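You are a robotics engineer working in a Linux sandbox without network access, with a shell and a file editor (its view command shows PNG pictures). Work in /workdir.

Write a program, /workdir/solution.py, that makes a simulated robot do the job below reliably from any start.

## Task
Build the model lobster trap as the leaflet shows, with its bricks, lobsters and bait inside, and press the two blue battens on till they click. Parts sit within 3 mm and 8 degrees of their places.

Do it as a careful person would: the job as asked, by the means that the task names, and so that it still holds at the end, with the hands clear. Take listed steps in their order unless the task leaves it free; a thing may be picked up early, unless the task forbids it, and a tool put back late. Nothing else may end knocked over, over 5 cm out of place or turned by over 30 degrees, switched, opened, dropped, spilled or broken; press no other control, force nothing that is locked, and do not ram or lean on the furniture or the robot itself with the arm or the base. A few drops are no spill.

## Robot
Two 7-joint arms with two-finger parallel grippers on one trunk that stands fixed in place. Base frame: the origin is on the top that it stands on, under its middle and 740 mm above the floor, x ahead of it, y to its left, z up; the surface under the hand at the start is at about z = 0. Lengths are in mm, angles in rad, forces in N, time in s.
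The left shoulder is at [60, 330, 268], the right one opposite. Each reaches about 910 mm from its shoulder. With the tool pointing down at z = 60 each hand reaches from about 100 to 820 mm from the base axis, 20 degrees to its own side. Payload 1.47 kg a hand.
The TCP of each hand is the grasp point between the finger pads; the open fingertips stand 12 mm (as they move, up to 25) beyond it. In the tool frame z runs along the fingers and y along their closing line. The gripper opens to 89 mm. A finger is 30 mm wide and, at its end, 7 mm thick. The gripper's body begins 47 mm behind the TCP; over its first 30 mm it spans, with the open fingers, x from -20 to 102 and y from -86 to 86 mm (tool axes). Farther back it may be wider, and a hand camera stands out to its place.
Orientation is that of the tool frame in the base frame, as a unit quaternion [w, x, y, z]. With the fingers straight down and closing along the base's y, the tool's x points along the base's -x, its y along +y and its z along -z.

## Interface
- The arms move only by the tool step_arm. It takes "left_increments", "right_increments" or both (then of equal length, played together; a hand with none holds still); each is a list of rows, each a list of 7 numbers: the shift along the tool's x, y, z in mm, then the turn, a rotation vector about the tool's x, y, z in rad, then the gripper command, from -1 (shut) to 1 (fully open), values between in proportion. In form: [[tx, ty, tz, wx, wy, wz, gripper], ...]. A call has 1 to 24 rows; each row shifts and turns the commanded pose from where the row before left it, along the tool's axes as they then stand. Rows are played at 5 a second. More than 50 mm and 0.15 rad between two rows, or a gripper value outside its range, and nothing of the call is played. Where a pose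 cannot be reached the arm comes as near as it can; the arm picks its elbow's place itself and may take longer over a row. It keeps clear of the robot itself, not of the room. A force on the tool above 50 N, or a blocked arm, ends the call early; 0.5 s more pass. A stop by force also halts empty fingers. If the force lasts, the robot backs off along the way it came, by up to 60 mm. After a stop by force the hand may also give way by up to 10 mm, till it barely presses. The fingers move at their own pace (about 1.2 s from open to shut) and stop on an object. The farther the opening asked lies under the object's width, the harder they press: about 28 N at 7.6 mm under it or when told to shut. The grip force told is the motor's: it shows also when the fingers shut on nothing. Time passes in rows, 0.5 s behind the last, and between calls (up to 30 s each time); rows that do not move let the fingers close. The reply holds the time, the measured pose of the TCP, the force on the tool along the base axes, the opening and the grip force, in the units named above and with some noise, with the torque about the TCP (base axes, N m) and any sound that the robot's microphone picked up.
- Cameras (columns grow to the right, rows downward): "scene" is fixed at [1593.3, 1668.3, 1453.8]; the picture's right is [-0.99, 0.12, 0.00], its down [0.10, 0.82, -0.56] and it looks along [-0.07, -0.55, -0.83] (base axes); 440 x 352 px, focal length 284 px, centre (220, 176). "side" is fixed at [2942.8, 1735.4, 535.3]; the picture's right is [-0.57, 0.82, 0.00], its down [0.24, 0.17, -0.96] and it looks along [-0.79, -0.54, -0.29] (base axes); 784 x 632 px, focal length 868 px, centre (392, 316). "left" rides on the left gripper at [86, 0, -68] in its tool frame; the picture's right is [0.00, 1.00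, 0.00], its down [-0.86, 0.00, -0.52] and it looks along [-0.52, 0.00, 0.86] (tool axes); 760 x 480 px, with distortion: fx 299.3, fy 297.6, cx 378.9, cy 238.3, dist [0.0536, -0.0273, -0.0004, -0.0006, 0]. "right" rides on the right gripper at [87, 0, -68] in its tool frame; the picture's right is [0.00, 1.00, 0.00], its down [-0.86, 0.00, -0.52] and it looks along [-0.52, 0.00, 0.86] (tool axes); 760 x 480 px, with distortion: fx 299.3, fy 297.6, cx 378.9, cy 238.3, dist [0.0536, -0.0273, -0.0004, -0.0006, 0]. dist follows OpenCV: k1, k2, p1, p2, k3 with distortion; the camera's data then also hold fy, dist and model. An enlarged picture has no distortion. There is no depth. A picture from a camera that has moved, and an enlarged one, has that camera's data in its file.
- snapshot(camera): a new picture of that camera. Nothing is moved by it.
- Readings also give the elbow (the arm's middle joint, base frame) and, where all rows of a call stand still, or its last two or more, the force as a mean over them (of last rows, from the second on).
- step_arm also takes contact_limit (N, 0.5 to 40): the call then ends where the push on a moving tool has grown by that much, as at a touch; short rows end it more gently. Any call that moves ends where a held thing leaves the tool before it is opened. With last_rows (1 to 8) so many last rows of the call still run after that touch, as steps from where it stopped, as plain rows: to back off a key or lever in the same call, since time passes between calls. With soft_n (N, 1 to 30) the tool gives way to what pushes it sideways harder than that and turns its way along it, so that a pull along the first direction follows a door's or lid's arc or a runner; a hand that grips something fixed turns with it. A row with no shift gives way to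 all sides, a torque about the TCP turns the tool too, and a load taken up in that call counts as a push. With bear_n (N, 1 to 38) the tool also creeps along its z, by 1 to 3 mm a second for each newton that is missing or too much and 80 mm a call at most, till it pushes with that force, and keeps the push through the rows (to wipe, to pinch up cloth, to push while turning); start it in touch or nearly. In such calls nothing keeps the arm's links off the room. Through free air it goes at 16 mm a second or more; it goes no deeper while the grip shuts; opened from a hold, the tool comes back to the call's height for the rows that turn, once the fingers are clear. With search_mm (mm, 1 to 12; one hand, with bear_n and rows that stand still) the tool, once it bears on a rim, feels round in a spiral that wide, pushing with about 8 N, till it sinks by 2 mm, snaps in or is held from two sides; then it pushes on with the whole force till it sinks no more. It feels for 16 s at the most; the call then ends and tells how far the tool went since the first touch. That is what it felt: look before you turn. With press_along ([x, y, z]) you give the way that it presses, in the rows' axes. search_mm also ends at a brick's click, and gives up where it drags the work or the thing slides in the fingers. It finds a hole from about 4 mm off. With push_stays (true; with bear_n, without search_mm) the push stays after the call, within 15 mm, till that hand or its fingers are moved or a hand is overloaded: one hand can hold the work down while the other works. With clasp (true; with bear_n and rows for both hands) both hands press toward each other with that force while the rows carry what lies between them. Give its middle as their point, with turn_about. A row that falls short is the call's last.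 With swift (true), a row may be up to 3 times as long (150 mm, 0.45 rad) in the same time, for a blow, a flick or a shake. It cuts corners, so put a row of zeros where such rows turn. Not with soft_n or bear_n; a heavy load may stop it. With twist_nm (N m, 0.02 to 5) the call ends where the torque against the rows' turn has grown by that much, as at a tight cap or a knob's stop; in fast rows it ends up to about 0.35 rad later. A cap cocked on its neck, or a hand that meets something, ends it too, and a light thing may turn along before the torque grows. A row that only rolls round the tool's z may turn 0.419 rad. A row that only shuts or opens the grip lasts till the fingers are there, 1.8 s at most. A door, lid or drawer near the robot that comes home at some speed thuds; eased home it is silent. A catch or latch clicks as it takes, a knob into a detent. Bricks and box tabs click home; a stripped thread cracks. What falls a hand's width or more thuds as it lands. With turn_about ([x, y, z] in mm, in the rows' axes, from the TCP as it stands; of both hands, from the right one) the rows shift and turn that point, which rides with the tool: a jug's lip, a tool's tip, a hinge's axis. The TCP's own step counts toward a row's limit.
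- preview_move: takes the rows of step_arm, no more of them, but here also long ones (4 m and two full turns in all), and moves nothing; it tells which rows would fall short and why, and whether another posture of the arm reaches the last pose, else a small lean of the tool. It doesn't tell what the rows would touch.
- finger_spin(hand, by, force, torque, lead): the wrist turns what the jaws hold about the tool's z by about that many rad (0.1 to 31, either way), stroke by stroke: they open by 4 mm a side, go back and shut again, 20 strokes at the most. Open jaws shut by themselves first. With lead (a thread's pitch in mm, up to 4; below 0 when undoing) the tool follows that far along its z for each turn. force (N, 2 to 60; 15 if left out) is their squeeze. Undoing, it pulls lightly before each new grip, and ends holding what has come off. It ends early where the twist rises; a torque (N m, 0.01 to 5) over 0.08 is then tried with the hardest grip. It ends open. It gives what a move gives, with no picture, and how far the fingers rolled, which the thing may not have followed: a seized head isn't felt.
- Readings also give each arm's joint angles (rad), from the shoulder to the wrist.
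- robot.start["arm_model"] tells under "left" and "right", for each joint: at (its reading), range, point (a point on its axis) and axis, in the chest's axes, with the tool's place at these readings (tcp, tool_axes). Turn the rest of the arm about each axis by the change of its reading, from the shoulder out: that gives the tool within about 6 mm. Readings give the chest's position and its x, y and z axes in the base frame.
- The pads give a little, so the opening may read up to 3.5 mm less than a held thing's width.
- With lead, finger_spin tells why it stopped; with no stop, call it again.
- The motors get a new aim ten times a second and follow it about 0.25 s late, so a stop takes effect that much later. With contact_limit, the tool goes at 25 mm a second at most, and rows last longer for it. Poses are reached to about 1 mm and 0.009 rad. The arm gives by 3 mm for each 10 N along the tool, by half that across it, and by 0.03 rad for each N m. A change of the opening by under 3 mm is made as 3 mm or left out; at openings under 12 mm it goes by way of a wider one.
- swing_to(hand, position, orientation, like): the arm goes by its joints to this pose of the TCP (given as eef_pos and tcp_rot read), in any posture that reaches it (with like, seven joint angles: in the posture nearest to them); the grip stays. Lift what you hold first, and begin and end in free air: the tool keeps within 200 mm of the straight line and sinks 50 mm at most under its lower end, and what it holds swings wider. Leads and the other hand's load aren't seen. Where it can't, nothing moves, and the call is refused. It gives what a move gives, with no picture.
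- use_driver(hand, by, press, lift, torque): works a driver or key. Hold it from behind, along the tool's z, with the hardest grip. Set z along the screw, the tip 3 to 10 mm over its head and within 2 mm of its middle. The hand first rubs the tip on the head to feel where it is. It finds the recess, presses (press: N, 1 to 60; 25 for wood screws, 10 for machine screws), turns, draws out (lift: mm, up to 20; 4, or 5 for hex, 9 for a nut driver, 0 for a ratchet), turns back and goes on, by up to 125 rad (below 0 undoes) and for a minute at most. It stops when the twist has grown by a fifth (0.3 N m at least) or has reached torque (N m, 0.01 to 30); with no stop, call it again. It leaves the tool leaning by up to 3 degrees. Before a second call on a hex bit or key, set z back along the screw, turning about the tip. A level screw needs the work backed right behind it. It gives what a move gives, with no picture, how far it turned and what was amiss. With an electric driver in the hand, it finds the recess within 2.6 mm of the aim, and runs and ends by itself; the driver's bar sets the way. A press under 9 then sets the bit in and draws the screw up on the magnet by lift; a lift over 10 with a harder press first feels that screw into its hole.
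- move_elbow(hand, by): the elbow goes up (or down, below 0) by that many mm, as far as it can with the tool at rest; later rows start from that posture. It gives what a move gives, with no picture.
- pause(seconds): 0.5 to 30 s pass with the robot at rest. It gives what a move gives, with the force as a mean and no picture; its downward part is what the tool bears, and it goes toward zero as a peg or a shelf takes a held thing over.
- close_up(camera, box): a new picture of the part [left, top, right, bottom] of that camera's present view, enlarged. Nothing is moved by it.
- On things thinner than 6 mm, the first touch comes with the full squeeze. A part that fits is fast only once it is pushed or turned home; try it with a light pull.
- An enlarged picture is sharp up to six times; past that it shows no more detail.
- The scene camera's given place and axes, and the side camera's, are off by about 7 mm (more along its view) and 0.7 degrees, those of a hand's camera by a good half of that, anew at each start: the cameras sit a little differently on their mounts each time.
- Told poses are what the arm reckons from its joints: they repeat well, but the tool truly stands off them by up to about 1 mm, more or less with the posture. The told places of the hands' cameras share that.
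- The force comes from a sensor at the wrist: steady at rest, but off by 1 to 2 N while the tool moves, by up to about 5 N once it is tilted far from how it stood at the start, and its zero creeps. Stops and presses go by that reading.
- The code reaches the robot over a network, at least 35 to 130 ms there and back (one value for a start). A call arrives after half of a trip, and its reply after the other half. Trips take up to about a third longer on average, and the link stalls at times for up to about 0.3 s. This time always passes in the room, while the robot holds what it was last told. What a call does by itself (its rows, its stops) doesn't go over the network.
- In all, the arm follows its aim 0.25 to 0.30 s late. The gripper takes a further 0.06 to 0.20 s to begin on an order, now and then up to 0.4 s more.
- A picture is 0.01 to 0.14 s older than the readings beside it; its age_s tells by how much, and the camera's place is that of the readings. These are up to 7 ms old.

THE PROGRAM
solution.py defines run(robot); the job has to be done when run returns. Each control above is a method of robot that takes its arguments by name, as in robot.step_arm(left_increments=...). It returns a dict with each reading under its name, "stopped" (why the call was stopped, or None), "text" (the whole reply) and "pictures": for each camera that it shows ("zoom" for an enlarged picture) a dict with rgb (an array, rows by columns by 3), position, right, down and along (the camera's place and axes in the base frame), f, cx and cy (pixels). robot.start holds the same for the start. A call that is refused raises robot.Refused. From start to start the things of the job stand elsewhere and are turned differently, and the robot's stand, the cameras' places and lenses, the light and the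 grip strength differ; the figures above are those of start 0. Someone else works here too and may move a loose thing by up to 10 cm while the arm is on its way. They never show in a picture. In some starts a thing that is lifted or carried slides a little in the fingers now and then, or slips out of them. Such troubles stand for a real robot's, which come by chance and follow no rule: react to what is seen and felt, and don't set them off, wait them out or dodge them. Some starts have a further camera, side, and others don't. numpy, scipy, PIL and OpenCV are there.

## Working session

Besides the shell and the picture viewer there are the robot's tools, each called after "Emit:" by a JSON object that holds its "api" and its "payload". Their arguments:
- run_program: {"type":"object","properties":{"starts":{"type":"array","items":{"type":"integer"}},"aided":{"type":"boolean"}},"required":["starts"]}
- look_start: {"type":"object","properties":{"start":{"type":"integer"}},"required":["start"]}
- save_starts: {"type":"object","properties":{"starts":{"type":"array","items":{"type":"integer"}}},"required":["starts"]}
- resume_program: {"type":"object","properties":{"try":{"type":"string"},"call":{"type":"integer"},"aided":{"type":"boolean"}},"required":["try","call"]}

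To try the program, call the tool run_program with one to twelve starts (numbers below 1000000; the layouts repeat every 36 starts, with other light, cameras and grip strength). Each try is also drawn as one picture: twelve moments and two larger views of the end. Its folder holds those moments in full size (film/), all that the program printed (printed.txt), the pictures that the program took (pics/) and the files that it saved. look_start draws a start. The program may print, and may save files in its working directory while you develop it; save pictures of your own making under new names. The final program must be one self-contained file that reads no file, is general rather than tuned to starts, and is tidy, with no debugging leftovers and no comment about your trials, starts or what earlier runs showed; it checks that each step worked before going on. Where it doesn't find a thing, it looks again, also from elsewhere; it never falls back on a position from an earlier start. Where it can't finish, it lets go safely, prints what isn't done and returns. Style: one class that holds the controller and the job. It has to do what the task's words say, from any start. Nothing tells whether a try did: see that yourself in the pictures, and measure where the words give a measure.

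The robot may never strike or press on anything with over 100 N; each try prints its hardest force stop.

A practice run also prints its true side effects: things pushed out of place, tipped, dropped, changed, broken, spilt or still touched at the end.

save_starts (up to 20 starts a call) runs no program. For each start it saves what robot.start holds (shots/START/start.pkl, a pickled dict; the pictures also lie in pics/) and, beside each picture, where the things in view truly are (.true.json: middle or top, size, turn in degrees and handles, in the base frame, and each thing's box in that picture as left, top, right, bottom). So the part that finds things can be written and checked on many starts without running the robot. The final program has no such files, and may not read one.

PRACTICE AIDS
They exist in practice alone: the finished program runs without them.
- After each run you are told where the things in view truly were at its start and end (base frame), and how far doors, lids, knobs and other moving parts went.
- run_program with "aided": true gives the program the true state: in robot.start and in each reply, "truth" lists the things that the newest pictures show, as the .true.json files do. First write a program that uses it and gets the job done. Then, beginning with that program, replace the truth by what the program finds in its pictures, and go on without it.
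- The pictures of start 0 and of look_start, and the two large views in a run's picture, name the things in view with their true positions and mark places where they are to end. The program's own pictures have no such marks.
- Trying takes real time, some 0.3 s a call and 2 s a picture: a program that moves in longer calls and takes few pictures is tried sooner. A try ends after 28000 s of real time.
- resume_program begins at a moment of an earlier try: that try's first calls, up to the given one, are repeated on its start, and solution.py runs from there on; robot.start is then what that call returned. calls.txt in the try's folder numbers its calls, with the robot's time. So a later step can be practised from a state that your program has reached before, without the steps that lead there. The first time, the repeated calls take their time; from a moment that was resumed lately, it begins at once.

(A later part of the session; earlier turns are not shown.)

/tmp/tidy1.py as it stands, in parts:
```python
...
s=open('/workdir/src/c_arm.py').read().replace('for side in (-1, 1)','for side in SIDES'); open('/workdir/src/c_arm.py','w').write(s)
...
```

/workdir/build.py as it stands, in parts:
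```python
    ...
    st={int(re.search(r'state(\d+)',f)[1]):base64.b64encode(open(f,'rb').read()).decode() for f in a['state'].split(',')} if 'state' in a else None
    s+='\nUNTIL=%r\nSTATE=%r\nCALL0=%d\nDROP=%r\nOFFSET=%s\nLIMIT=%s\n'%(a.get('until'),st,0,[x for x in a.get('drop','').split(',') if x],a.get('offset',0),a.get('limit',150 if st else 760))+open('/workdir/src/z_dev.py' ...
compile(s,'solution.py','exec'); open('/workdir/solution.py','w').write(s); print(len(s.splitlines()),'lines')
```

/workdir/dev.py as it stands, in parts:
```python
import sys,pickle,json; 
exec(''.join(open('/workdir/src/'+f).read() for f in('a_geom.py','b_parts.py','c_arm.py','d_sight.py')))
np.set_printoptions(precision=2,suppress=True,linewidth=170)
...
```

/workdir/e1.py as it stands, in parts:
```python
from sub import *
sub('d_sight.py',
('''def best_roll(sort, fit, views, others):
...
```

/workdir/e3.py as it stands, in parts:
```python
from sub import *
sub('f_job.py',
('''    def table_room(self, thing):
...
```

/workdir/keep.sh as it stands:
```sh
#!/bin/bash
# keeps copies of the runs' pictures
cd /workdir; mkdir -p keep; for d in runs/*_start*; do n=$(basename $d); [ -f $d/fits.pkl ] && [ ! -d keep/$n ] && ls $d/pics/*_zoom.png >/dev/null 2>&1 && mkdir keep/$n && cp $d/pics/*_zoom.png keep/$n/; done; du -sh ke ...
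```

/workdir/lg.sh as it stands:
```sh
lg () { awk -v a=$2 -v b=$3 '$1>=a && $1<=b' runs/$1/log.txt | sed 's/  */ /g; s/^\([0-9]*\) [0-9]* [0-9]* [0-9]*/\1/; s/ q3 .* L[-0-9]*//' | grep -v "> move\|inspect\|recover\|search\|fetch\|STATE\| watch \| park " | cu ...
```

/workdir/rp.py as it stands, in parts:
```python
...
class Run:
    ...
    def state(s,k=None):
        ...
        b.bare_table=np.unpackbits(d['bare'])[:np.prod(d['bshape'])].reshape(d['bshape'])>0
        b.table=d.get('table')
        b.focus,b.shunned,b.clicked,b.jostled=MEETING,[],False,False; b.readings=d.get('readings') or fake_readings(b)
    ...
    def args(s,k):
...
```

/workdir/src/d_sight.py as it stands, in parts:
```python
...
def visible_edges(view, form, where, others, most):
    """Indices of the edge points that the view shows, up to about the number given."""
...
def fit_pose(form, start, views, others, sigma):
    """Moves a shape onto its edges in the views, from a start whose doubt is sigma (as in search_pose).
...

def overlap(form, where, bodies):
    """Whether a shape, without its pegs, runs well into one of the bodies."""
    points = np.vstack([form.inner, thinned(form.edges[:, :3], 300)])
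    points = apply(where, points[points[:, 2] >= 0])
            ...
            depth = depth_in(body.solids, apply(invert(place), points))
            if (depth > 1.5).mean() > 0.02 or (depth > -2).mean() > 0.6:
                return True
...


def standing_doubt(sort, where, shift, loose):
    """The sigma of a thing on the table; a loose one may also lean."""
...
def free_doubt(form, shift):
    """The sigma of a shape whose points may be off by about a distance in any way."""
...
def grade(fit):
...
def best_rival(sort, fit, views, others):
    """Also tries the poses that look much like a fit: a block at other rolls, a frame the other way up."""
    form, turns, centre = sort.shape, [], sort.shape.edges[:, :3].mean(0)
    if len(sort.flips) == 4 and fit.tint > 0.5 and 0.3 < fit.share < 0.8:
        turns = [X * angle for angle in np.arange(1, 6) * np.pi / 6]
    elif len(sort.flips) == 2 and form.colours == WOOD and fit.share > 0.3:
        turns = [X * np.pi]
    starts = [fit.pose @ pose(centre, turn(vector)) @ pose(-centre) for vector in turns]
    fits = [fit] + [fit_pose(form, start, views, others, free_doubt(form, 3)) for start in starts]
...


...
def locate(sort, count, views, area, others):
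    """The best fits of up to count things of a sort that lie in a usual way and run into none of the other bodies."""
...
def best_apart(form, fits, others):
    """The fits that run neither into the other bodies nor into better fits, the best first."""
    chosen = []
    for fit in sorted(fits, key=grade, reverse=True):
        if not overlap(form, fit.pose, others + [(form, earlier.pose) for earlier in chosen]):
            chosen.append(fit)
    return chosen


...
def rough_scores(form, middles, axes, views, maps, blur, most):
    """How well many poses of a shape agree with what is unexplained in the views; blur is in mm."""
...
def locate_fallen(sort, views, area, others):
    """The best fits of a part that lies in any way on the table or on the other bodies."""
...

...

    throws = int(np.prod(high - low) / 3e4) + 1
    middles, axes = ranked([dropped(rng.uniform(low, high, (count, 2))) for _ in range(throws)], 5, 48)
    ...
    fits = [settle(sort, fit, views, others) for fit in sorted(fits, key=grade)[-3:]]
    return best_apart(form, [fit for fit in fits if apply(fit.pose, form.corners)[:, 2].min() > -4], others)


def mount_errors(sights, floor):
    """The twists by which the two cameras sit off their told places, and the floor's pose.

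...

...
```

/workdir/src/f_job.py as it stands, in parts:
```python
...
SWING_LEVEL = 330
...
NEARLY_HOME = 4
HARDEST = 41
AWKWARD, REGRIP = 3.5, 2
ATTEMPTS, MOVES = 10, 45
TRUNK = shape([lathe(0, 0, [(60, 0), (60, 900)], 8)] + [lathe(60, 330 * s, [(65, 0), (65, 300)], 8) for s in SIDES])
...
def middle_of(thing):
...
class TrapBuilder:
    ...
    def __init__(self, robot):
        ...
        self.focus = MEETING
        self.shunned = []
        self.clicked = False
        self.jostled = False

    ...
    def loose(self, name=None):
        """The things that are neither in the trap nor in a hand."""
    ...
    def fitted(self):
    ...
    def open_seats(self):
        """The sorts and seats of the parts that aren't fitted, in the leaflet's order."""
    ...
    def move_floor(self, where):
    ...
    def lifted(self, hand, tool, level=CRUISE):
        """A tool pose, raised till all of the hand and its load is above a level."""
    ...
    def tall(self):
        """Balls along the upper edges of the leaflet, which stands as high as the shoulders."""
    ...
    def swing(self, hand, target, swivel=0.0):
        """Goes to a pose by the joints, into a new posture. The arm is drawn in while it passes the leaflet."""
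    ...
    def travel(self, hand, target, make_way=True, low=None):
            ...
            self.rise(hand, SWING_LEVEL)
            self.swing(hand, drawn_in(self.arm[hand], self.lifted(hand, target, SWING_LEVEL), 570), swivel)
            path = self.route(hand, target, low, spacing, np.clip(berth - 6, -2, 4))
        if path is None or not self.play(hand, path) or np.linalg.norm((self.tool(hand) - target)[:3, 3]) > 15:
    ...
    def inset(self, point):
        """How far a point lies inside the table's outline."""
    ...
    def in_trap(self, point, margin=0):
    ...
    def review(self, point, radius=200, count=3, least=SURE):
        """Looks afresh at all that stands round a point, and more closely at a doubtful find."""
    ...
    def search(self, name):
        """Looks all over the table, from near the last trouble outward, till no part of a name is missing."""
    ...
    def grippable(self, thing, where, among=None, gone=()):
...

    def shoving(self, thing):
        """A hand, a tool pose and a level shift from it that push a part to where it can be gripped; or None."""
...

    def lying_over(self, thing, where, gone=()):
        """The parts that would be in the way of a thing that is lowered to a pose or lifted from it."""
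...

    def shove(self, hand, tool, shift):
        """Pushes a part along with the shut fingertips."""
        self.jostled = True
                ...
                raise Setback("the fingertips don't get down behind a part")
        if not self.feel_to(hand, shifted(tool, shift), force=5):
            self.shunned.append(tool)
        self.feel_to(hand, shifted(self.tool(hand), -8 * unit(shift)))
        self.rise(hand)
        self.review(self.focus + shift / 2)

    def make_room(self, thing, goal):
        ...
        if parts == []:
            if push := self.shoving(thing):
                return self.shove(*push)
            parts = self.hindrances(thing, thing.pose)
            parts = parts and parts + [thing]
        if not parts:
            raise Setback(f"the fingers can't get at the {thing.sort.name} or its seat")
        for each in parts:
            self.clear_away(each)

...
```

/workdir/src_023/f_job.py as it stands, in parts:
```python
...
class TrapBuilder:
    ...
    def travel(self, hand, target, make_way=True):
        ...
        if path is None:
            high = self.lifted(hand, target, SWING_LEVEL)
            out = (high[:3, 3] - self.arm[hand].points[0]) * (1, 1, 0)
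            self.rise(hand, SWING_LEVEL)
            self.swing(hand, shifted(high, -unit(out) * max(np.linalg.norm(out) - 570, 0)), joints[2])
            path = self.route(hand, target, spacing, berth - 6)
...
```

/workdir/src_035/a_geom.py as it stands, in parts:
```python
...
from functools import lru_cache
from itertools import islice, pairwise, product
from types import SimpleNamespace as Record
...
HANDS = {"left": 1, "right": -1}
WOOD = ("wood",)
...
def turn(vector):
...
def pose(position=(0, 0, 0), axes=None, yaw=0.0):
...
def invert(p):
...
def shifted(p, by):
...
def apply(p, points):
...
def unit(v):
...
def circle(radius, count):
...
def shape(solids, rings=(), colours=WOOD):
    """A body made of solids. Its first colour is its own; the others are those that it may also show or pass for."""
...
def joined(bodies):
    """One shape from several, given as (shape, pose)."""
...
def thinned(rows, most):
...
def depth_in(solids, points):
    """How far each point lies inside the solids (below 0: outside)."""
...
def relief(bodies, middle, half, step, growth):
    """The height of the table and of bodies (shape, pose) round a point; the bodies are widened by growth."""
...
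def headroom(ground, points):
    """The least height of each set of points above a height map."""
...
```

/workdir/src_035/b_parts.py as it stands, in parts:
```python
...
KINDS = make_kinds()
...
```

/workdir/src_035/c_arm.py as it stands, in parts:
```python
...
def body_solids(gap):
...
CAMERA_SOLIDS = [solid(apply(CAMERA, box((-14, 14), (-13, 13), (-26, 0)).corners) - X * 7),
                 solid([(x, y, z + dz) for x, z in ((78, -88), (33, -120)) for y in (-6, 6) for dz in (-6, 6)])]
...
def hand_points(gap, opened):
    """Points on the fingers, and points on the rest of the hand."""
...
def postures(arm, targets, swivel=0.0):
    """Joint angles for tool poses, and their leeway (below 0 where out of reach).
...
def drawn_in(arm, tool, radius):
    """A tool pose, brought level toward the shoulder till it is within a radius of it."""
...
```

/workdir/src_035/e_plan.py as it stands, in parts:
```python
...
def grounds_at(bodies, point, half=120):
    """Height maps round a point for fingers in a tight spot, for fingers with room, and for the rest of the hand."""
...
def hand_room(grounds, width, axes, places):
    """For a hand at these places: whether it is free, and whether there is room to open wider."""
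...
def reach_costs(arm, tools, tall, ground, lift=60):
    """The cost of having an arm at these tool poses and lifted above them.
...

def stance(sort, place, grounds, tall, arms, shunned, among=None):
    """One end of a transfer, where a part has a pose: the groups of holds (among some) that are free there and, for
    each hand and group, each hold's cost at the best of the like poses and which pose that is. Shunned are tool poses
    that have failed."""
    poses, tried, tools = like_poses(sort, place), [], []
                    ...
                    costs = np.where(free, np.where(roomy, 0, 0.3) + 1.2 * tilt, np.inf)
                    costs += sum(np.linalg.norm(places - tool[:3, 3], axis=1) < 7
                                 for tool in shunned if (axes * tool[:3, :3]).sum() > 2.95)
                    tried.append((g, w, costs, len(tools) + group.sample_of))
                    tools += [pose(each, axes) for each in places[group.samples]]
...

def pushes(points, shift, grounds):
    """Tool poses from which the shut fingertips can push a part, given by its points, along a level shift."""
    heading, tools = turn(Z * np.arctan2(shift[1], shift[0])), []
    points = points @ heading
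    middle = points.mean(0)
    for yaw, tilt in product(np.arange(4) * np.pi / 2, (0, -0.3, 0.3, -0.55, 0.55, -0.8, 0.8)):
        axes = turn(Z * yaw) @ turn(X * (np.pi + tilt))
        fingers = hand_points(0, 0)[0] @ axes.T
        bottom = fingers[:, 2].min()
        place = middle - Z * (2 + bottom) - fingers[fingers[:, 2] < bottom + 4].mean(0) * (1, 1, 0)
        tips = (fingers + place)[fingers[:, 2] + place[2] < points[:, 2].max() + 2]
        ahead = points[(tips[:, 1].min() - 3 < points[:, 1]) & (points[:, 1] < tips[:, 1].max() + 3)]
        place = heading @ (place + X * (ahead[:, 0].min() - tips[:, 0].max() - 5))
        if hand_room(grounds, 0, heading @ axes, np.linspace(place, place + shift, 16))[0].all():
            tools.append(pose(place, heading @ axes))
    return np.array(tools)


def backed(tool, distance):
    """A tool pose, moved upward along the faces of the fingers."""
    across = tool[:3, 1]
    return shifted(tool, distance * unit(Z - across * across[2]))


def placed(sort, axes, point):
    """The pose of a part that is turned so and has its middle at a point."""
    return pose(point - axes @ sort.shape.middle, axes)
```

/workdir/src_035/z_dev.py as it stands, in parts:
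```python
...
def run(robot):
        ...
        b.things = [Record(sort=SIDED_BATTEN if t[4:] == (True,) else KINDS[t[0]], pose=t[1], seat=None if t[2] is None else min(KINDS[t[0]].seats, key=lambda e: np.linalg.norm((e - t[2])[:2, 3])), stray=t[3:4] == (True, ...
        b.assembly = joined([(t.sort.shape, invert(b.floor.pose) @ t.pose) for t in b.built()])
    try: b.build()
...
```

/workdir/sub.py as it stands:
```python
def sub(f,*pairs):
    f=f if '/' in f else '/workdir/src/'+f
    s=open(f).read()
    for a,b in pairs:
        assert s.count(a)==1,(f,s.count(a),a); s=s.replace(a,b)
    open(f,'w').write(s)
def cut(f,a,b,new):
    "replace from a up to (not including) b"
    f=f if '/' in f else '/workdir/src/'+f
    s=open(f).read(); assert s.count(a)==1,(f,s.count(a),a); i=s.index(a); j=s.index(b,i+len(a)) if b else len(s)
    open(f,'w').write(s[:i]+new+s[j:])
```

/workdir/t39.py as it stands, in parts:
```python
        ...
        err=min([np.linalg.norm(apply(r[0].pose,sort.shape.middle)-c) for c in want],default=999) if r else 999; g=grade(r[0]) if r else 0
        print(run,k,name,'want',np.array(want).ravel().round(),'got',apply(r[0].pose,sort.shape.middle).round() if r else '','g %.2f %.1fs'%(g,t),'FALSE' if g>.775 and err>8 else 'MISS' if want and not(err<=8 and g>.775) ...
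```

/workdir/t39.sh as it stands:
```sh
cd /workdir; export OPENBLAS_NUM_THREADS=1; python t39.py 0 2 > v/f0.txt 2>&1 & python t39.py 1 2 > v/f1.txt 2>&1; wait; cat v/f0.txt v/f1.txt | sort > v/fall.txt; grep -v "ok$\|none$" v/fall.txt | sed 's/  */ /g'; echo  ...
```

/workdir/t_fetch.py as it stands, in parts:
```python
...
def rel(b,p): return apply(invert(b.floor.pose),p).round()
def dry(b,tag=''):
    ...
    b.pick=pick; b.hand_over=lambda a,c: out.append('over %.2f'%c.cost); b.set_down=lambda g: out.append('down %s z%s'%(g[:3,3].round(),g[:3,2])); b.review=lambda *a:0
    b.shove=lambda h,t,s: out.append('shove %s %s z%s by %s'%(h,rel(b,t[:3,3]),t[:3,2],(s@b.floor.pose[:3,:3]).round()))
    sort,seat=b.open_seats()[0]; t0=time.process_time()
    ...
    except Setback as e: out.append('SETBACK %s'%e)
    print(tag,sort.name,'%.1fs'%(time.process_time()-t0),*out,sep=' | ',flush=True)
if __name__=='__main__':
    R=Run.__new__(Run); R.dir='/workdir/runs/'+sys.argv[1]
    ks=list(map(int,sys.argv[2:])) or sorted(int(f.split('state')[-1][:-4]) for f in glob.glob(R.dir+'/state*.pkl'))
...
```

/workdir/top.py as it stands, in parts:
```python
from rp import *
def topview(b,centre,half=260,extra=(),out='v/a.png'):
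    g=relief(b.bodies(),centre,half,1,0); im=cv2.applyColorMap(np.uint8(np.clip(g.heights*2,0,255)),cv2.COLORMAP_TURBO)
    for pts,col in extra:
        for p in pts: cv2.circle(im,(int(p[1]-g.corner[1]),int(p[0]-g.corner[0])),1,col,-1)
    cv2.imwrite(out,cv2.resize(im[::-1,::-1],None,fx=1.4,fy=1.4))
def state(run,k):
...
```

```bash
cd /workdir && cat > e4.py <<'EOF'
from sub import *
sub('e_plan.py',
('''                    costs += sum(np.linalg.norm(places - tool[:3, 3], axis=1) < 7
                                 for tool in shunned if (axes * tool[:3, :3]).sum() > 2.95)
''','''                    costs += aversion(shunned, axes, places)
'''),
('''def stance(sort''','''def aversion(shunned, axes, places):
    """The cost of a hand at these places for being like tool poses that have failed; three failures rule it out."""
    gaps = [np.linalg.norm(places - tool[:3, 3], axis=-1) for tool in shunned if (axes * tool[:3, :3]).sum() > 2.9]
    near, same = (sum(gap < most for gap in gaps) for most in (60, 7))
    return np.where(near < 3, 0.5 * near + 0.6 * same, np.inf)


def stance(sort'''),
('''each hold's cost at the best of the like poses and which pose that is. Shunned are tool poses
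    that have failed."""''','''each hold's cost at the best of the like poses and which pose that is."""'''))
cut('e_plan.py','def pushes(','def backed(','''def pushes(points, shift, grounds, own=None):
    """Tool poses, with their costs, from which the shut fingertips can push a body, given by its points, along a level
    shift. A body that is tall comes with height maps of its own."""
    heading, options = turn(Z * np.arctan2(shift[1], shift[0])), []
    points = points @ heading
    middle, top = points.mean(0), points[:, 2].max()
    ends = [(0, middle[1] + y, z) for y in (0, -5, 5, -10, 10) for z in np.linspace(middle[2] - 2, top - 5, 3)]
    leans = [axis * tilt for axis in (X, Y) for tilt in (-0.3, 0.3, -0.55, 0.55, -0.8, 0.8)]
    for yaw, lean in product(np.arange(4) * np.pi / 2, [0 * X] + leans):
        axes, starts = turn(Z * yaw) @ turn(X * np.pi) @ turn(lean), []
        fingers = hand_points(0, 0)[0] @ axes.T
        tip = np.r_[fingers[fingers[:, 2] < fingers[:, 2].min() + 4, :2].mean(0), fingers[:, 2].min()]
        for end in ends:
            tips = (fingers - tip + end)[fingers[:, 2] - tip[2] + end[2] < top + 2]
            ahead = points[(tips[:, 1].min() - 3 < points[:, 1]) & (points[:, 1] < tips[:, 1].max() + 3)
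                           & (points[:, 2] > end[2] - 2)]
            if ((np.abs(ahead[:, 1] - end[1]) < 5) & (ahead[:, 2] > end[2] + 3)).any():
                place = heading @ (end - tip + X * (ahead[:, 0].min() - tips[:, 0].max() - 5))
                starts.append((np.linalg.norm((end - middle)[1:]) / 10 + 3 * (1 + axes[2, 2]), place))
        if starts:
            places = np.array([place for _, place in starts])
            ways = np.linspace(places, places + shift, 12).reshape(-1, 3)
            free = hand_room(grounds, 0, heading @ axes, ways)[0].reshape(12, -1).all(0)
            free &= hand_room(own, 0, heading @ axes, places + 2 * unit(shift))[0] if own else True
            options += [(cost, pose(place, heading @ axes)) for cost, place in islice(compress(starts, free), 1)]
    return options


''')
cut('f_job.py','    def shoving(','    def lying_over(','''    def best_push(self, candidates, ground):
        """Of pushes (cost, tool pose, shift), the best that an arm can make, as (hand, tool pose, shift); or None."""
        tools, options = np.array([tool for _, tool, _ in candidates]), []
        for hand in HANDS if candidates else ():
            for (cost, tool, shift), reach in zip(candidates, reach_costs(self.arm[hand], tools, self.tall(), ground)):
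                if (reach := reach + 2 * aversion(self.shunned, tool[:3, :3], tool[:3, 3])) < AWKWARD:
                    options.append((cost + reach, hand, tool, shift))
        return min(options, key=lambda option: option[0])[1:] if options else None

    def shoving(self, thing):
        """A push that brings a part to where it can be gripped; or None."""
        middle, bodies, points = middle_of(thing), self.bodies(thing), apply(thing.pose, thing.sort.skin)
        grounds, under = grounds_at(bodies, middle, 220), relief(bodies, middle, 330, 2, -2)
        x, y = np.linalg.svd((points - middle)[:, :2], full_matrices=False)[2][0]
        for length in range(40, 200, 30):
            candidates = []
            for shift in circle(length, 48) @ turn(Z * np.arctan2(y, x)).T:
                if slides(under, points, shift) and self.inset(middle + shift) > 55 \\
                        and self.grippable(thing, shifted(thing.pose, shift * (1 - 15 / length))):
                    candidates += [(*push, shift) for push in pushes(points, shift, grounds)]
            if push := self.best_push(candidates, grounds[2]):
                return push
        return None

    def widening(self, thing):
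        """A push that takes the trap a little away from a part that lies beside it; or None."""
        middle, trap = middle_of(self.floor), [self.floor] + self.fitted()
        points = apply(self.floor.pose, thinned(self.assembly.edges[:, :3], 3000))
        bodies, own = self.bodies(*trap), grounds_at([(each.sort.shape, each.pose) for each in trap], middle, 220)
        grounds, under = grounds_at(bodies, middle, 220), relief(self.bodies(thing, *trap), middle, 330, 2, 2)
        part, candidates = apply(invert(self.floor.pose) @ thing.pose, thing.sort.skin), []

        def room(step):
            beyond = np.abs(part - step) - np.abs(self.assembly.corners).max(0)
            return np.linalg.norm(np.maximum(beyond[:, :2], 0), axis=1).mean()

        for step in np.vstack([circle(length, 4) for length in (15, 22, 30, 40)]):
            shift, gain = self.floor.pose[:3, :3] @ step, room(step) - room(0)
            if gain > 4 and np.linalg.norm(self.pushed + shift) < MOST_PUSH and slides(under, points, shift):
                shift += 5 * unit(shift)
                candidates += [(cost - gain / 2, tool, shift)
                               for cost, tool in pushes(points[points[:, 2] < 43], shift, grounds, own)]
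        return self.best_push(candidates, grounds[2])

''')
sub('e_plan.py',('''def pushes(''','''def slides(ground, points, shift):
    """Whether a body, given by its points, can slide along a level shift over a height map."""
    return headroom(ground, points + np.linspace(0, shift, 20)[:, None]).min() > -3


def pushes('''))
sub('f_job.py',
('''            if push := self.shoving(thing):
                return self.shove(*push)
''','''            if push := self.shoving(thing):
                return self.review(self.focus + self.shove(*push, 5) / 2)
            if not self.in_trap(middle_of(thing)) and (push := self.widening(thing)):
                shift = self.shove(*push, 14)
                self.pushed += shift
                self.move_floor(shifted(self.floor.pose, shift))
                return self.review((self.focus + middle_of(self.floor)) / 2)
'''),
('''    def shove(self, hand, tool, shift):
        """Pushes a part along with the shut fingertips."""''','''    def shove(self, hand, tool, shift, force):
        """Pushes a body along with the shut fingertips, and gives the shift that it has probably made."""'''),
('''shifted(tool, shift), force=5):
            self.shunned.append(tool)
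''','''shifted(tool, shift), force=force):
            self.shunned.append(tool)
        made = unit(shift) * max((self.tool(hand) - tool)[:3, 3] @ unit(shift) - 5, 0)
'''),
('''        self.review(self.focus + shift / 2)
''','''        return made
'''),
('''        self.shunned = []
        self.clicked''','''        self.shunned = []
        self.pushed = np.zeros(3)
        self.clicked'''),
('''HARDEST = 41
''','''HARDEST = 41
MOST_PUSH = 42  # how far the trap may be pushed from its place
'''),
('''            self.swing(hand, drawn_in(self.arm[hand], self.lifted(hand, target, SWING_LEVEL), 570), swivel)
''','''            high = self.lifted(hand, target, SWING_LEVEL)
            stops = np.array([drawn_in(self.arm[hand], high, radius) for radius in (570, 490, 410)])
            self.swing(hand, stops[np.argmax(postures(self.arm[hand], stops, swivel)[1] > 0)], swivel)
'''))
sub('z_dev.py',("        b.assembly = joined(","        b.pushed = np.zeros(3); b.assembly = joined("))
sub('./rp.py',("        b.table=d.get('table')","        b.table=d.get('table'); b.pushed=np.zeros(3)"))
sub('./t_fetch.py',("b.shove=lambda h,t,s: out.append('shove %s %s z%s by %s'%(h,rel(b,t[:3,3]),t[:3,2],(s@b.floor.pose[:3,:3]).round()))","b.shove=lambda h,t,s,f: out.append('shove%d %s %s z%s y%s by %s'%(f,h,rel(b,t[:3,3]+t[:3,2]*24),t[:3,2],t[:3,1],(s@b.floor.pose[:3,:3]).round())) or s-5*unit(s)"),
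("    print(tag,sort.name,'%.1fs'%(time.process_time()-t0),*out,sep=' | ',flush=True)\n","    print(tag,sort.name,'%.1fs'%(time.process_time()-t0),*out,sep=' | ',flush=True)\n    if 'shove14' in out[-1]: dry(b,'then')\n"))
sub('a_geom.py',("import islice","import compress, islice"))
EOF
python e4.py; export OPENBLAS_NUM_THREADS=1; python t_fetch.py 036_start265 549 & python t_fetch.py 036_start280 553; wait; grep -l "shove" runs/0[23]*/log.txt
```

```text
553 | buoy | 10.0s | SETBACK the fingers can't get at the buoy or its seat
549 | batten | 12.5s | SETBACK the fingers can't get at the batten or its seat
runs/030_start42/log.txt
runs/031_start42/log.txt
runs/033_start188/log.txt
runs/035_start252/log.txt
runs/035_start256/log.txt
runs/036_start284/log.txt
```

```bash
cd /workdir && cat > t65.py <<'EOF'
from top import *
import rp
P,S=rp.pushes,rp.slides
def p2(points,shift,*a):
    r=P(points,shift,*a); print('  pushes',shift,len(r),[(round(c,1),t[:3,2].round(1).tolist()) for c,t in r[:2]]); return r
def s2(g,points,shift):
    r=S(g,points,shift)
    if r or len(points)>2000: print('slides',shift,r)
    return r
rp.pushes,rp.slides=p2,s2
b=state(sys.argv[1],int(sys.argv[2])); sort,seat=b.open_seats()[0]; t=b.loose(sort.name)[0]
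print(b.in_trap(middle_of(t)),[(e.sort.name,middle_of(e)) for e in b.loose()])
if len(sys.argv)>3: print(b.shoving(t))
else: print(b.widening(t))
EOF
python t65.py 036_start280 553 | sed 's/np.float64//g';python t65.py 036_start280 553 s | sed 's/np.float64//g' | head -30
```

```text
False [('leaflet', array([196.56, -25.67, 135.79])), ('batten', array([428.48, 370.17,  23.52])), ('batten', array([427.14, 320.84,  24.9 ])), ('tray', array([510.55, 267.43,   8.59])), ('tray', array([ 527.75, -342.11,    8.62])), ('buoy', array([442.49, 112.57,  15.04]))]
slides [  0.75 -14.98   0.  ] True
  pushes [  1.   -19.97   0.  ] 0 []
slides [  1.1  -21.97   0.  ] True
  pushes [  1.35 -26.97   0.  ] 0 []
slides [  1.5  -29.96   0.  ] True
  pushes [  1.75 -34.96   0.  ] 0 []
slides [  2.   -39.95   0.  ] True
  pushes [  2.25 -44.94   0.  ] 0 []
None
False [('leaflet', array([196.56, -25.67, 135.79])), ('batten', array([428.48, 370.17,  23.52])), ('batten', array([427.14, 320.84,  24.9 ])), ('tray', array([510.55, 267.43,   8.59])), ('tray', array([ 527.75, -342.11,    8.62])), ('buoy', array([442.49, 112.57,  15.04]))]
slides [-39.99   0.8    0.  ] True
slides [39.75  4.43  0.  ] True
slides [-39.55   6.01   0.  ] True
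slides [-69.99   1.4    0.  ] True
slides [-99.98   2.     0.  ] True
None
```

```bash
cd /workdir && cat > e5.py <<'EOF'
from sub import *
cut('e_plan.py','def pushes(','def backed(','''def pushes(points, shift, grounds):
    """Costs and tool poses from which the shut fingertips can push a body, given by its points, along a level shift."""
    heading, options = turn(Z * np.arctan2(shift[1], shift[0])), []
    low = points[points[:, 2] < points[:, 2].min() + 43] @ heading
    middle, top = low.mean(0), low[:, 2].max()
    ends = [(0, middle[1] + y, z) for y in (0, -5, 5, -10, 10) for z in np.linspace(middle[2] - 2, top - 5, 3)]
    leans = [axis * tilt for axis in (X, Y) for tilt in (-0.3, 0.3, -0.55, 0.55, -0.8, 0.8)]
    for yaw, lean in product(np.arange(4) * np.pi / 2, [0 * X] + leans):
        axes, starts = turn(Z * yaw) @ turn(X * np.pi) @ turn(lean), []
        fingers = hand_points(0, 0)[0] @ axes.T
        tip = np.r_[fingers[fingers[:, 2] < fingers[:, 2].min() + 4, :2].mean(0), fingers[:, 2].min()]
        for end in ends:
            tips = (fingers - tip + end)[fingers[:, 2] - tip[2] + end[2] < top + 2]
            ahead = low[(low[:, 1] > tips[:, 1].min() - 3) & (low[:, 1] < tips[:, 1].max() + 3) & (low[:, 2] > end[2])]
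            if ((np.abs(ahead[:, 1] - end[1]) < 5) & (ahead[:, 2] > end[2] + 3)).any():
                tool = pose(heading @ (end - tip + X * (ahead[:, 0].min() - tips[:, 0].max() - 5)), heading @ axes)
                starts.append((np.linalg.norm((end - middle)[1:]) / 10 + 3 * (1 + axes[2, 2]), tool))
        if starts:
            ways = np.array([tool[:3, 3] for _, tool in starts]) + np.linspace(0, shift, 12)[:, None]
            free = hand_room(grounds, 0, heading @ axes, ways.reshape(-1, 3))[0].reshape(12, -1).all(0)
            options += islice((start for start in compress(starts, free) if depth_in(
                body_solids(0) + CAMERA_SOLIDS, apply(invert(start[1]), points)).max() < -10), 1)
    return options


''')
sub('f_job.py',
('''        bodies, own = self.bodies(*trap), grounds_at([(each.sort.shape, each.pose) for each in trap], middle, 220)
        grounds, under = grounds_at(bodies, middle, 220), relief(self.bodies(thing, *trap), middle, 330, 2, 2)
''','''        grounds = grounds_at(self.bodies(*trap), middle, 220)
        under = relief(self.bodies(thing, *trap), middle, 330, 2, 2)
'''),
('''                candidates += [(cost - gain / 2, tool, shift)
                               for cost, tool in pushes(points[points[:, 2] < 43], shift, grounds, own)]
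''','''                candidates += [(cost - gain / 2, tool, shift) for cost, tool in pushes(points, shift, grounds)]
'''),
('''            candidates = []
            for shift in circle(length, 48) @ turn(Z * np.arctan2(y, x)).T:
                if slides(under, points, shift) and self.inset(middle + shift) > 55 \\
                        and self.grippable(thing, shifted(thing.pose, shift * (1 - 15 / length))):
''','''            shifts, candidates = circle(length, 144) @ turn(Z * np.arctan2(y, x)).T, []
            passable = [self.inset(middle + shift) > 55 and slides(under, points, shift) for shift in shifts]
            for shift in thinned(shifts[passable], 20):
                if self.grippable(thing, shifted(thing.pose, shift * (1 - 15 / length))):
'''),("for length in range(40, 200, 30)","for length in range(40, 230, 30)"))
EOF
python e5.py; export OPENBLAS_NUM_THREADS=1; python t_fetch.py 036_start265 549 & python t_fetch.py 036_start280 553; wait; for r in 033_start188 035_start252 035_start256 036_start284; do grep -B30 " shove" runs/$r/log.txt | grep -E "STATE| shove" | sed 's/  */ /g' | cut -c1-120; done
```

```text
553 | buoy | 4.4s | shove5 left [144. -21.  23.] z[ 0.04 -0.52 -0.85] y[ 0.06 -0.85  0.52] by [ -2. 100.   0.]
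549 | batten | 14.3s | shove14 right [-134.   -0.   32.] z[ 0.06  0.52 -0.85] y[ 0.99 -0.12  0.  ] by [20. -0.  0.]
then | batten | 26.3s | shove5 right [-157.   81.   13.] z[ 0.02  0.52 -0.85] y[-0.04 -0.85 -0.52] by [  10. -130.    0.]
116 297 72 551 STATE 116 rss 515
116 297 76 555 shove left [585.85 189.82 53.4 ] [ 5. -129.9 0. ]
445 907 130 1616 STATE 445 rss 519
445 907 133 1622 shove left [516.75 211.6 37.35] [69.71 -6.31 0. ]
405 842 115 1452 STATE 405 rss 399
405 842 123 1465 shove left [426.8 230.67 55.1 ] [66.52 21.81 0. ]
425 904 128 1556 STATE 425 rss 399
425 904 133 1561 shove left [489.5 235.46 55.48] [34.87 19.6 0. ]
475 986 137 1456 STATE 475 rss 503
475 986 141 1461 shove right [ 625.75 -107. 51.45] [ -0.04 -40. 0. ]
```

```bash
cd /workdir && cat > e6.py <<'EOF'
from sub import *
sub('d_sight.py',
('''    if len(sort.flips) == 4 and fit.tint > 0.5 and 0.3 < fit.share < 0.8:
        turns = [X * angle for angle in np.arange(1, 6) * np.pi / 6]
    elif len(sort.flips) == 2 and form.colours == WOOD and fit.share > 0.3:
        turns = [X * np.pi]
''','''    if len(sort.flips) == 4 and fit.tint > 0.5 and 0.3 < fit.share < 0.8:
        turns = [X * angle for angle in np.arange(1, 6) * np.pi / 6]
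    elif len(form.solids) > 1 and fit.share > 0.3:
        turns = [X * np.pi]
'''),("a block at other rolls, a frame the other way up","a block at other rolls, another part the other way up"),
('''def overlap(form, where, bodies):
    """Whether a shape, without its pegs, runs well into one of the bodies."""''','''def overlap(form, where, bodies, share=0.02):
    """Whether more than a share of a shape, without its pegs, runs well into one of the bodies, or it hugs one."""'''),
("(depth > 1.5).mean() > 0.02 or","(depth > 1.5).mean() > share or"),
('''    """The fits that run neither into the other bodies nor into better fits, the best first."""
    chosen = []
    for fit in sorted(fits, key=grade, reverse=True):
        if not overlap(form, fit.pose, others + [(form, earlier.pose) for earlier in chosen]):
''','''    """The fits that run neither into the other bodies nor into better fits, the best first.
    A part that shows very clearly may have pushed a body aside."""
    chosen = []
    for fit in sorted(fits, key=grade, reverse=True):
        share = 0.25 if fit.share > 0.7 else 0.02
        if not overlap(form, fit.pose, others + [(form, earlier.pose) for earlier in chosen], share):
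'''),
('''    return best_apart(form, [fit for fit in fits if apply''','''    for fit in fits: fit.fresh = rough_scores(form, np.float32([apply(fit.pose, form.middle)]), np.float32([fit.pose[:3, :3]]), views, maps, 1, 240)[0]
    return best_apart(form, [fit for fit in fits if apply'''))
sub('./t39.py',("'g %.2f %.1fs'%(g,t)","'g %.2f %.1fs fresh %.2f'%(g,t,r[0].fresh if r else 0)"))
EOF
python e6.py; export OPENBLAS_NUM_THREADS=1; (python t_fetch.py 033_start188 116; python t_fetch.py 035_start252 445) & (python t_fetch.py 035_start256 405 425; python t_fetch.py 036_start284 475); wait; rm v/cases.pkl; python t39.py;  bash t39.sh; awk '{for(i=1;i<=NF;i++) if($i=="fresh" && $NF=="ok") print $(i+1), $3}' v/fall.txt | sort -n | head -12 | tr '\n' ';'
```

```text
116 | lobster | 1.8s | pick lobster@[  19. -263.   30.] left c1.05 w21 tilt12 close0 out | down [487. 377.   9.] z[0. 0. 1.]
405 | buoy | 6.2s | shove5 left [143.  14.  47.] z[-0.01 -0.3  -0.96] y[ 1.   -0.03  0.  ] by [40. -4.  0.]
445 | buoy | 4.8s | shove5 left [  15. -142.   17.] z[-0.06 -0.29 -0.96] y[ 0.98 -0.22  0.  ] by [-40.  -1.   0.]
425 | buoy | 6.8s | shove5 left [138. -96.  35.] z[-0.13 -0.27 -0.96] y[-0.9   0.43  0.  ] by [20. 35.  0.]
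475 | lath | 19.6s | shove5 right [-452. -138.   27.] z[ 0. -0. -1.] y[ 1. -0.  0.] by [40.  5.  0.]
112
033_start184 94 lath want [ 552. -253. 30.] got [ 550. -149. 31.] g 0.38 5.3s fresh 0.71 MISS
033_start184 95 lath want [ 552. -253. 30.] got [ 550. -157. 30.] g 0.46 5.6s fresh 0.46 MISS
033_start192 187 net frame want [476. -94. 67.] got [469. -57. 51.] g 0.66 6.9s fresh 0.24 MISS
035_start264 169 net frame want [459. 261. 72.] got [450. 149. 57.] g 0.30 6.3s fresh 0.26 MISS
035_start264 173 net frame want [459. 261. 72.] got g 0.00 6.0s fresh 0.00 MISS
035_start264 176 net frame want [459. 261. 72.] got [457. 147. 69.] g 0.31 6.0s fresh 0.21 MISS
035_start264 181 net frame want [459. 261. 72.] got [468. 270. 68.] g 0.47 5.8s fresh 0.38 MISS
035_start264 197 net frame want [459. 261. 72.] got [503. 296. 73.] g 0.21 4.2s fresh 0.12 MISS
035_start265 140 net frame want [478. 213. 54.] got g 0.00 6.7s fresh 0.00 MISS
035_start273 165 net frame want [ 624. -105. 72.] got [641. -99. 64.] g 0.65 7.2s fresh 0.21 MISS
035_start273 192 net frame want [ 624. -105. 72.] got [509. -59. 47.] g 0.41 7.2s fresh 0.19 MISS
ok 90 none 11
0.25 net;0.26 net;0.26 net;0.27 net;0.28 net;0.28 net;0.28 net;0.29 net;0.29 net;0.29 net;0.31 net;0.32 net;
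```

```bash
cd /workdir && export OPENBLAS_NUM_THREADS=1; grep "036_start264" v/fall.txt | sed 's/  */ /g' | cut -c1-130; grep "fallen #" runs/036_start264/log.txt | sed 's/  */ /g' | cut -d' ' -f5-20 | head -12; cat > t66.py <<'EOF'
from rp import *
R=Run(sys.argv[1]); sort=KINDS[sys.argv[2]]
for k in map(int,sys.argv[4:]):
    _,start,vs,others,area=R.args(k)
    r=locate_fallen(sort,vs,area,others) if sys.argv[3]=='f' else locate(sort,1,vs,area,others)
    for f in r[:1]: print(k,apply(f.pose,sort.shape.middle),f.pose[:3,2],f.share,f.tint,f.count,getattr(f,'fresh',0),[len(visible_edges(v,sort.shape,f.pose,others,400)) for v in vs])
EOF
python t66.py 036_start264 brick f 86 108; python t66.py 036_start273 lobster l 44; python t66.py 036_start275 lobster l 40
```

```text
036_start264 102 brick want [560. 60. 30.] got [560. 61. 29.] g 1.35 3.8s fresh 0.78 ok
036_start264 117 brick want [560. 60. 30.] got [560. 61. 29.] g 1.31 3.6s fresh 0.66 ok
036_start264 124 brick want [560. 60. 30.] got [560. 61. 29.] g 1.36 3.6s fresh 0.77 ok
036_start264 140 brick want [560. 60. 30.] got [560. 60. 30.] g 1.30 4.0s fresh 0.42 ok
036_start264 164 brick want [560. 60. 30.] got [560. 61. 29.] g 1.31 4.3s fresh 0.72 ok
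036_start264 70 brick want [560. 60. 30.] got [560. 61. 29.] g 1.37 3.6s fresh 0.76 ok
036_start264 72 brick want [560. 60. 30.] got [560. 60. 30.] g 1.29 4.0s fresh 0.41 ok
036_start264 77 brick want [] got g 0.00 3.7s fresh 0.00 none
036_start264 80 brick want [] got g 0.00 5.5s fresh 0.00 none
036_start264 95 brick want [560. 60. 30.] got [560. 60. 29.] g 1.31 3.6s fresh 0.61 ok
fallen #86 brick [59, 60, 61] 0.57/1.00[581. 203. 62.]
fallen #108 brick [69, 70, 71] 0.76/1.00[579. 206. 57.]
fallen #130 brick [79, 80, 81] 0.52/1.00[582. 201. 56.]
fallen #143 brick [92, 93, 94] 0.13/0.02[480. 561. 25.]
fallen #154 brick [98, 99, 100] 0.23/0.18[ 540. -648. 34.]
fallen #157 brick [101, 102, 103] 0.22/0.28[ 173. -640. 30.] 0.16/0.19[ 242. -649. 29.]
fallen #170 brick [108, 109, 110, 111] 0.62/1.00[577. 206. 52.]
fallen #192 brick [119, 120, 121] 0.72/1.00[580. 198. 61.]
fallen #214 brick [129, 130, 131] 0.74/1.00[578. 201. 52.]
fallen #236 brick [139, 140, 141] 0.73/1.00[576. 198. 50.]
fallen #258 brick [149, 150, 151] 0.70/1.00[581. 202. 62.]
fallen #280 brick [159, 160, 161] 0.70/1.00[581. 202. 62.]
86 [581.47 202.8   61.97] [ 0.02 -0.36  0.93] 0.5660206552521798 1.0 101 0.05263061894745123 [0, 100, 0]
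108 [579.47 206.25  56.72] [-0.02  0.08 -1.  ] 0.758100916049879 1.0 82 0.03078197197265964 [0, 82, 0]
44 [526.15 -12.69  13.39] [ 0.01  0.03 -1.  ] 0.7208441720542506 0.9979259259259259 849 0 [284, 305, 262]
40 [373.35  72.3   13.56] [ 0.   -0.01 -1.  ] 0.6849258981312818 0.9976906318082788 810 0 [280, 255, 275]
```

```bash
cd /workdir && export OPENBLAS_NUM_THREADS=1; cat > e7.py <<'EOF'
from sub import *
cut('d_sight.py','    for fit in fits: fit.fresh','def mount_errors','''    return best_apart(form, [fit for fit in fits if plausible(np.float32(fit.pose))], others)


''')
sub('d_sight.py',('''    throws = int(''','''    def plausible(where):
        """Whether a pose lies above the table and accounts for something that no other body does."""
        score = rough_scores(form, np.float32([apply(where, form.middle)]), where[None, :3, :3], views, maps, 1, 240)
        return score[0] > 0.12 and apply(where, form.corners)[:, 2].min() > -4

    throws = int('''))
EOF
python e7.py; cat > t67.py <<'EOF'
from rp import *
import re
out={}
for d in sorted(glob.glob('runs/03[3456]_start*'))[int(sys.argv[1])::2]:
    if not glob.glob('keep/'+d[5:]): continue
    R=Run(d[5:]); seen=set()
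    for l in open(d+'/log.txt'):
        m=re.search(r'locate #(\d+) (lobster|bead|buoy)',l)
        if m and m[2] not in seen:
            k=int(m[1]); f=R.fits[k][5]; sort=KINDS[m[2]]; form=sort.shape
            if grade(f)<0.7: continue
            seen.add(m[2]); _,start,vs,others,area=R.args(k); c=form.edges[:,:3].mean(0)
            a=fit_pose(form,f.pose,vs,others,standing_doubt(sort,f.pose,2.4,True)); r=fit_pose(form,f.pose@pose(c,turn(X*np.pi))@pose(-c),vs,others,free_doubt(form,3))
            out.setdefault(m[2],[]).append((round(grade(a)-grade(r),2),round(a.share,2),d[-3:]))
for k,v in out.items(): print(k,[tuple(map(str,x)) for x in sorted(v)[:5]],len(v))
EOF
python t67.py 0 & python t67.py 1; wait
```

```text
bead [('0.23', '0.81', '231'), ('0.23', '0.83', '180'), ('0.27', '0.78', '264'), ('0.28', '0.85', '183'), ('0.29', '0.76', '257')] 24
lobster [('0.17', '0.81', '225'), ('0.2', '0.73', '201'), ('0.2', '0.74', '264'), ('0.2', '0.8', '273'), ('0.21', '0.78', '239')] 24
buoy [('0.13', '0.46', '201'), ('0.28', '0.69', '239'), ('0.28', '0.81', '257'), ('0.3', '0.78', '237'), ('0.3', '0.78', '264')] 24
bead [('0.29', '0.66', '233'), ('0.3', '0.78', '256'), ('0.31', '0.76', '263'), ('0.32', '0.76', '265'), ('0.32', '0.79', '248')] 24
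lobster [('0.14', '0.7', '233'), ('0.18', '0.78', '273'), ('0.18', '0.79', '259'), ('0.19', '0.75', '197'), ('0.19', '0.79', '222')] 24
buoy [('0.31', '0.81', '256'), ('0.32', '0.69', '291'), ('0.32', '0.84', '222'), ('0.33', '0.8', '192'), ('0.33', '0.84', '277')] 24
```

```bash
cd /workdir && python build.py state=runs/036_start265/state516.pkl,runs/036_start280/state497.pkl limit=220; awk 'length>120' src/[a-f]_*.py
```

```text
2711 lines
```

Emit:
{"api": "resume_program", "payload": {"try": "036_start265", "call": 516, "aided": true}}

```text
start 265: the program ran to its end; ended at 1648 s after 217 calls; force stops 0; side effects: none; picture: runs/037_start265/film.png
truly, at the start (base frame, mm): trap floor middle [486.0, 71.0, 23.0], turned 83.0 degrees; side panel middle [436.0, -226.0, 52.0], turned 91.0 degrees; side panel middle [386.0, -227.0, 52.0], turned 91.0 degrees; top lath middle [632.0, -224.0, 30.0], turned 91.0 degrees; top lath middle [586.0, -224.0, 30.0], turned 91.0 degrees; top lath middle [540.0, -225.0, 30.0], turned 91.0 degrees; top lath middle [494.0, -226.0, 30.0], turned 91.0 degrees; end frame middle [435.0, 265.0, 61.0], turned 90.0 degrees; end frame middle [435.0, 355.0, 61.0], turned 90.0 degrees; net frame middle [435.0, 310.0, 53.0], turned 90.0 degrees; ballast brick middle [560.0, 270.0, 27.0], turned 90.0 degrees; toy lobster middle [635.0, 290.0, 21.0], turned 90.0 degrees; ballast brick middle [560.0, 355.0, 27.0], turned 90.0 degrees; toy lobster middle [635.0, 400.0, 21.0], turned 90.0 degrees; bait bead middle [543.0, 419.0, 32.0], turned -107.0 degrees; model buoy middle [619.0, 472.0, 33.0], turned 20.0 degrees
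truly, at the end (base frame, mm): trap floor middle [489.0, 81.0, 23.0], turned 83.0 degrees; side panel middle [568.0, 71.0, 55.0], turned -97.0 degrees; side panel middle [409.0, 90.0, 55.0], turned 83.0 degrees; top lath middle [436.0, 87.0, 107.0], turned 83.0 degrees; top lath middle [507.0, 78.0, 107.0], turned 83.0 degrees; top lath middle [543.0, 74.0, 107.0], turned -97.0 degrees; top lath middle [471.0, 83.0, 107.0], turned 83.0 degrees; end frame middle [475.0, -33.0, 64.0], turned -97.0 degrees; end frame middle [503.0, 195.0, 64.0], turned 83.0 degrees; net frame middle [489.0, 81.0, 56.0], turned 83.0 degrees; ballast brick middle [429.0, 29.0, 15.0], turned 83.0 degrees; toy lobster middle [459.0, 141.0, 19.0], turned 83.0 degrees; ballast brick middle [535.0, 17.0, 15.0], turned 83.0 degrees; toy lobster middle [532.0, 132.0, 19.0], turned 83.0 degrees; bait bead middle [482.0, 23.0, 20.0], turned 68.0 degrees; model buoy middle [489.0, 80.0, 138.0], turned 38.0 degrees
```

Emit:
{"api": "resume_program", "payload": {"try": "036_start280", "call": 497, "aided": true}}

```text
start 280: the program ran to its end; ended at 1377 s after 166 calls; force stops 0; side effects: none; picture: runs/038_start280/film.png
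truly, at the start (base frame, mm): trap floor middle [485.0, -28.0, 23.0], turned 93.0 degrees; side panel middle [435.0, -354.0, 52.0], turned 98.0 degrees; side panel middle [386.0, -360.0, 52.0], turned 98.0 degrees; top lath middle [630.0, -328.0, 30.0], turned 98.0 degrees; top lath middle [584.0, -334.0, 30.0], turned 98.0 degrees; top lath middle [539.0, -340.0, 30.0], turned 98.0 degrees; top lath middle [493.0, -346.0, 30.0], turned 98.0 degrees; end frame middle [423.0, 170.0, 61.0], turned 88.0 degrees; end frame middle [425.0, 260.0, 61.0], turned 88.0 degrees; net frame middle [424.0, 215.0, 53.0], turned 88.0 degrees; ballast brick middle [708.0, 350.0, 12.0], turned -96.0 degrees; toy lobster middle [623.0, 189.0, 21.0], turned 88.0 degrees; ballast brick middle [560.0, 240.0, 27.0], turned -134.0 degrees; toy lobster middle [627.0, 299.0, 21.0], turned 88.0 degrees; bait bead middle [539.0, 314.0, 32.0], turned -88.0 degrees; model buoy middle [559.0, 376.0, 53.0], turned 88.0 degrees
truly, at the end (base frame, mm): trap floor middle [485.0, -30.0, 23.0], turned 93.0 degrees; side panel middle [564.0, -26.0, 55.0], turned 93.0 degrees; side panel middle [405.0, -33.0, 55.0], turned 93.0 degrees; top lath middle [431.0, -32.0, 107.0], turned -87.0 degrees; top lath middle [539.0, -27.0, 107.0], turned -87.0 degrees; top lath middle [466.0, -30.0, 107.0], turned 93.0 degrees; top lath middle [503.0, -29.0, 107.0], turned 93.0 degrees; end frame middle [491.0, -145.0, 64.0], turned -87.0 degrees; end frame middle [479.0, 85.0, 64.0], turned 93.0 degrees; net frame middle [485.0, -30.0, 56.0], turned -87.0 degrees; ballast brick middle [435.0, -90.0, 15.0], turned -88.0 degrees; toy lobster middle [446.0, 24.0, 19.0], turned 93.0 degrees; ballast brick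 middle [540.0, -85.0, 15.0], turned -87.0 degrees; toy lobster middle [517.0, 29.0, 19.0], turned 93.0 degrees; bait bead middle [487.0, -87.0, 20.0], turned -65.0 degrees; model buoy middle [485.0, -30.0, 138.0], turned -79.0 degrees
```

```bash
cd /workdir && ./keep.sh; for r in 037_start265 038_start280; do grep -E "SETBACK|DONE| shove|plan |HINDR|set_down|LIMIT|leant" runs/$r/log.txt | sed 's/  */ /g; s/^\([0-9]*\) [0-9]* [0-9]* [0-9]*/\1/' | cut -c1-130; echo; done; . ./lg.sh; lg 037_start265 0 10 150 | grep "> step"
```

```text
4.6G	keep
516 plan none
516 HINDRANCES batten []
516 shove right [468.84 -77.18 51.98] [ 2.39 19.86 0. ] 14
521 SETBACK the fingertips don't get down behind a part
529 plan none
529 HINDRANCES batten []
529 shove right [468.29 -76.37 51.98] [ 2.34 19.86 0. ] 14
532 SETBACK the fingertips don't get down behind a part
540 plan none
540 HINDRANCES batten []
540 shove right [466.5 -83.8 33.76] [ 2.34 19.86 0. ] 14
562 plan none
562 HINDRANCES batten []
562 shove right [557.54 -82.42 36.32] [-69.99 1.29 0. ] 5
584 plan left 4.26 16 21 [415.24 -60.01 7.19] z [ 0.47 -0.17 -0.86] to [337.5 75. 12.72] z [-0. -0.5 -0.87] False
592 set_down [337.5 75. 7.72]
610 plan left 0.49 16 26 [338.18 75.19 4.79] z [-0. 0. -1.] to [501.99 193.84 117. ] z [ 0. 0. -1.] True
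644 SETBACK the batten doesn't click
652 plan left 2.26 16 26 [501.78 193.65 117.63] z [ 0. 0.01 -1. ] to [480. 0. 200.] z [ 0.34 -0.62 -0.71] True
652 plan right 2.22 10 20 [501.78 193.65 117.63] z [-0.55 0.48 -0.68] to [480. 0. 200.] z [-0.1 0.72 -0.68] True
652 plan left 2.65 16 26 [501.78 193.65 117.63] z [ 0.34 -0.62 -0.71] to [502.12 193.89 117. ] z [ 0. -0. -1.] True
654 SETBACK the batten isn't where it was
662 plan left 2.5 16 26 [501.79 193.74 117.51] z [ 0. 0.04 -1. ] to [480. 0. 200.] z [ 0.34 -0.62 -0.71] True
662 plan right 2.41 10 20 [501.79 193.74 117.51] z [-0.55 0.48 -0.68] to [480. 0. 200.] z [-0.1 0.72 -0.68] True
662 plan left 2.67 16 26 [501.79 193.74 117.51] z [ 0.34 -0.62 -0.71] to [502.09 193.99 117. ] z [ 0. -0. -1.] True
722 DONE batten

497 plan none
497 HINDRANCES buoy []
497 shove left [498.21 128.75 43.55] [-99.77 -6.85 0. ] 5
520 plan left 1.83 30 35 [362.11 106.6 14.73] z [ 0.26 0.01 -0.97] to [460. 485. 15.] z [ 0.18 -0.18 -0.97] False
529 set_down [484.75 460.25 15. ]
549 plan left 2.37 30 40 [459.43 485.76 14.64] z [ 0.5 -0.5 -0.71] to [485.64 -29.4 137. ] z [ 0.04 -0.71 -0.71] True
574 DONE buoy
574 plan left 0.8 16 26 [428.81 369.96 23.86] z [ 0. -0. -1.] to [ 490.94 -145.04 117. ] z [-0. 0. -1.] True
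579 SETBACK the batten isn't where it was
587 plan left 1.33 16 26 [502.18 330.88 23.36] z [-0. 0. -1.] to [ 490.94 -145.04 117. ] z [-0. 0. -1.] True
618 DONE batten
627 plan left 0.67 16 26 [427.57 319.72 24.61] z [ 0.01 0.15 -0.99] to [479.93 85.55 117. ] z [-0. 0. -1.] True
659 DONE batten
```

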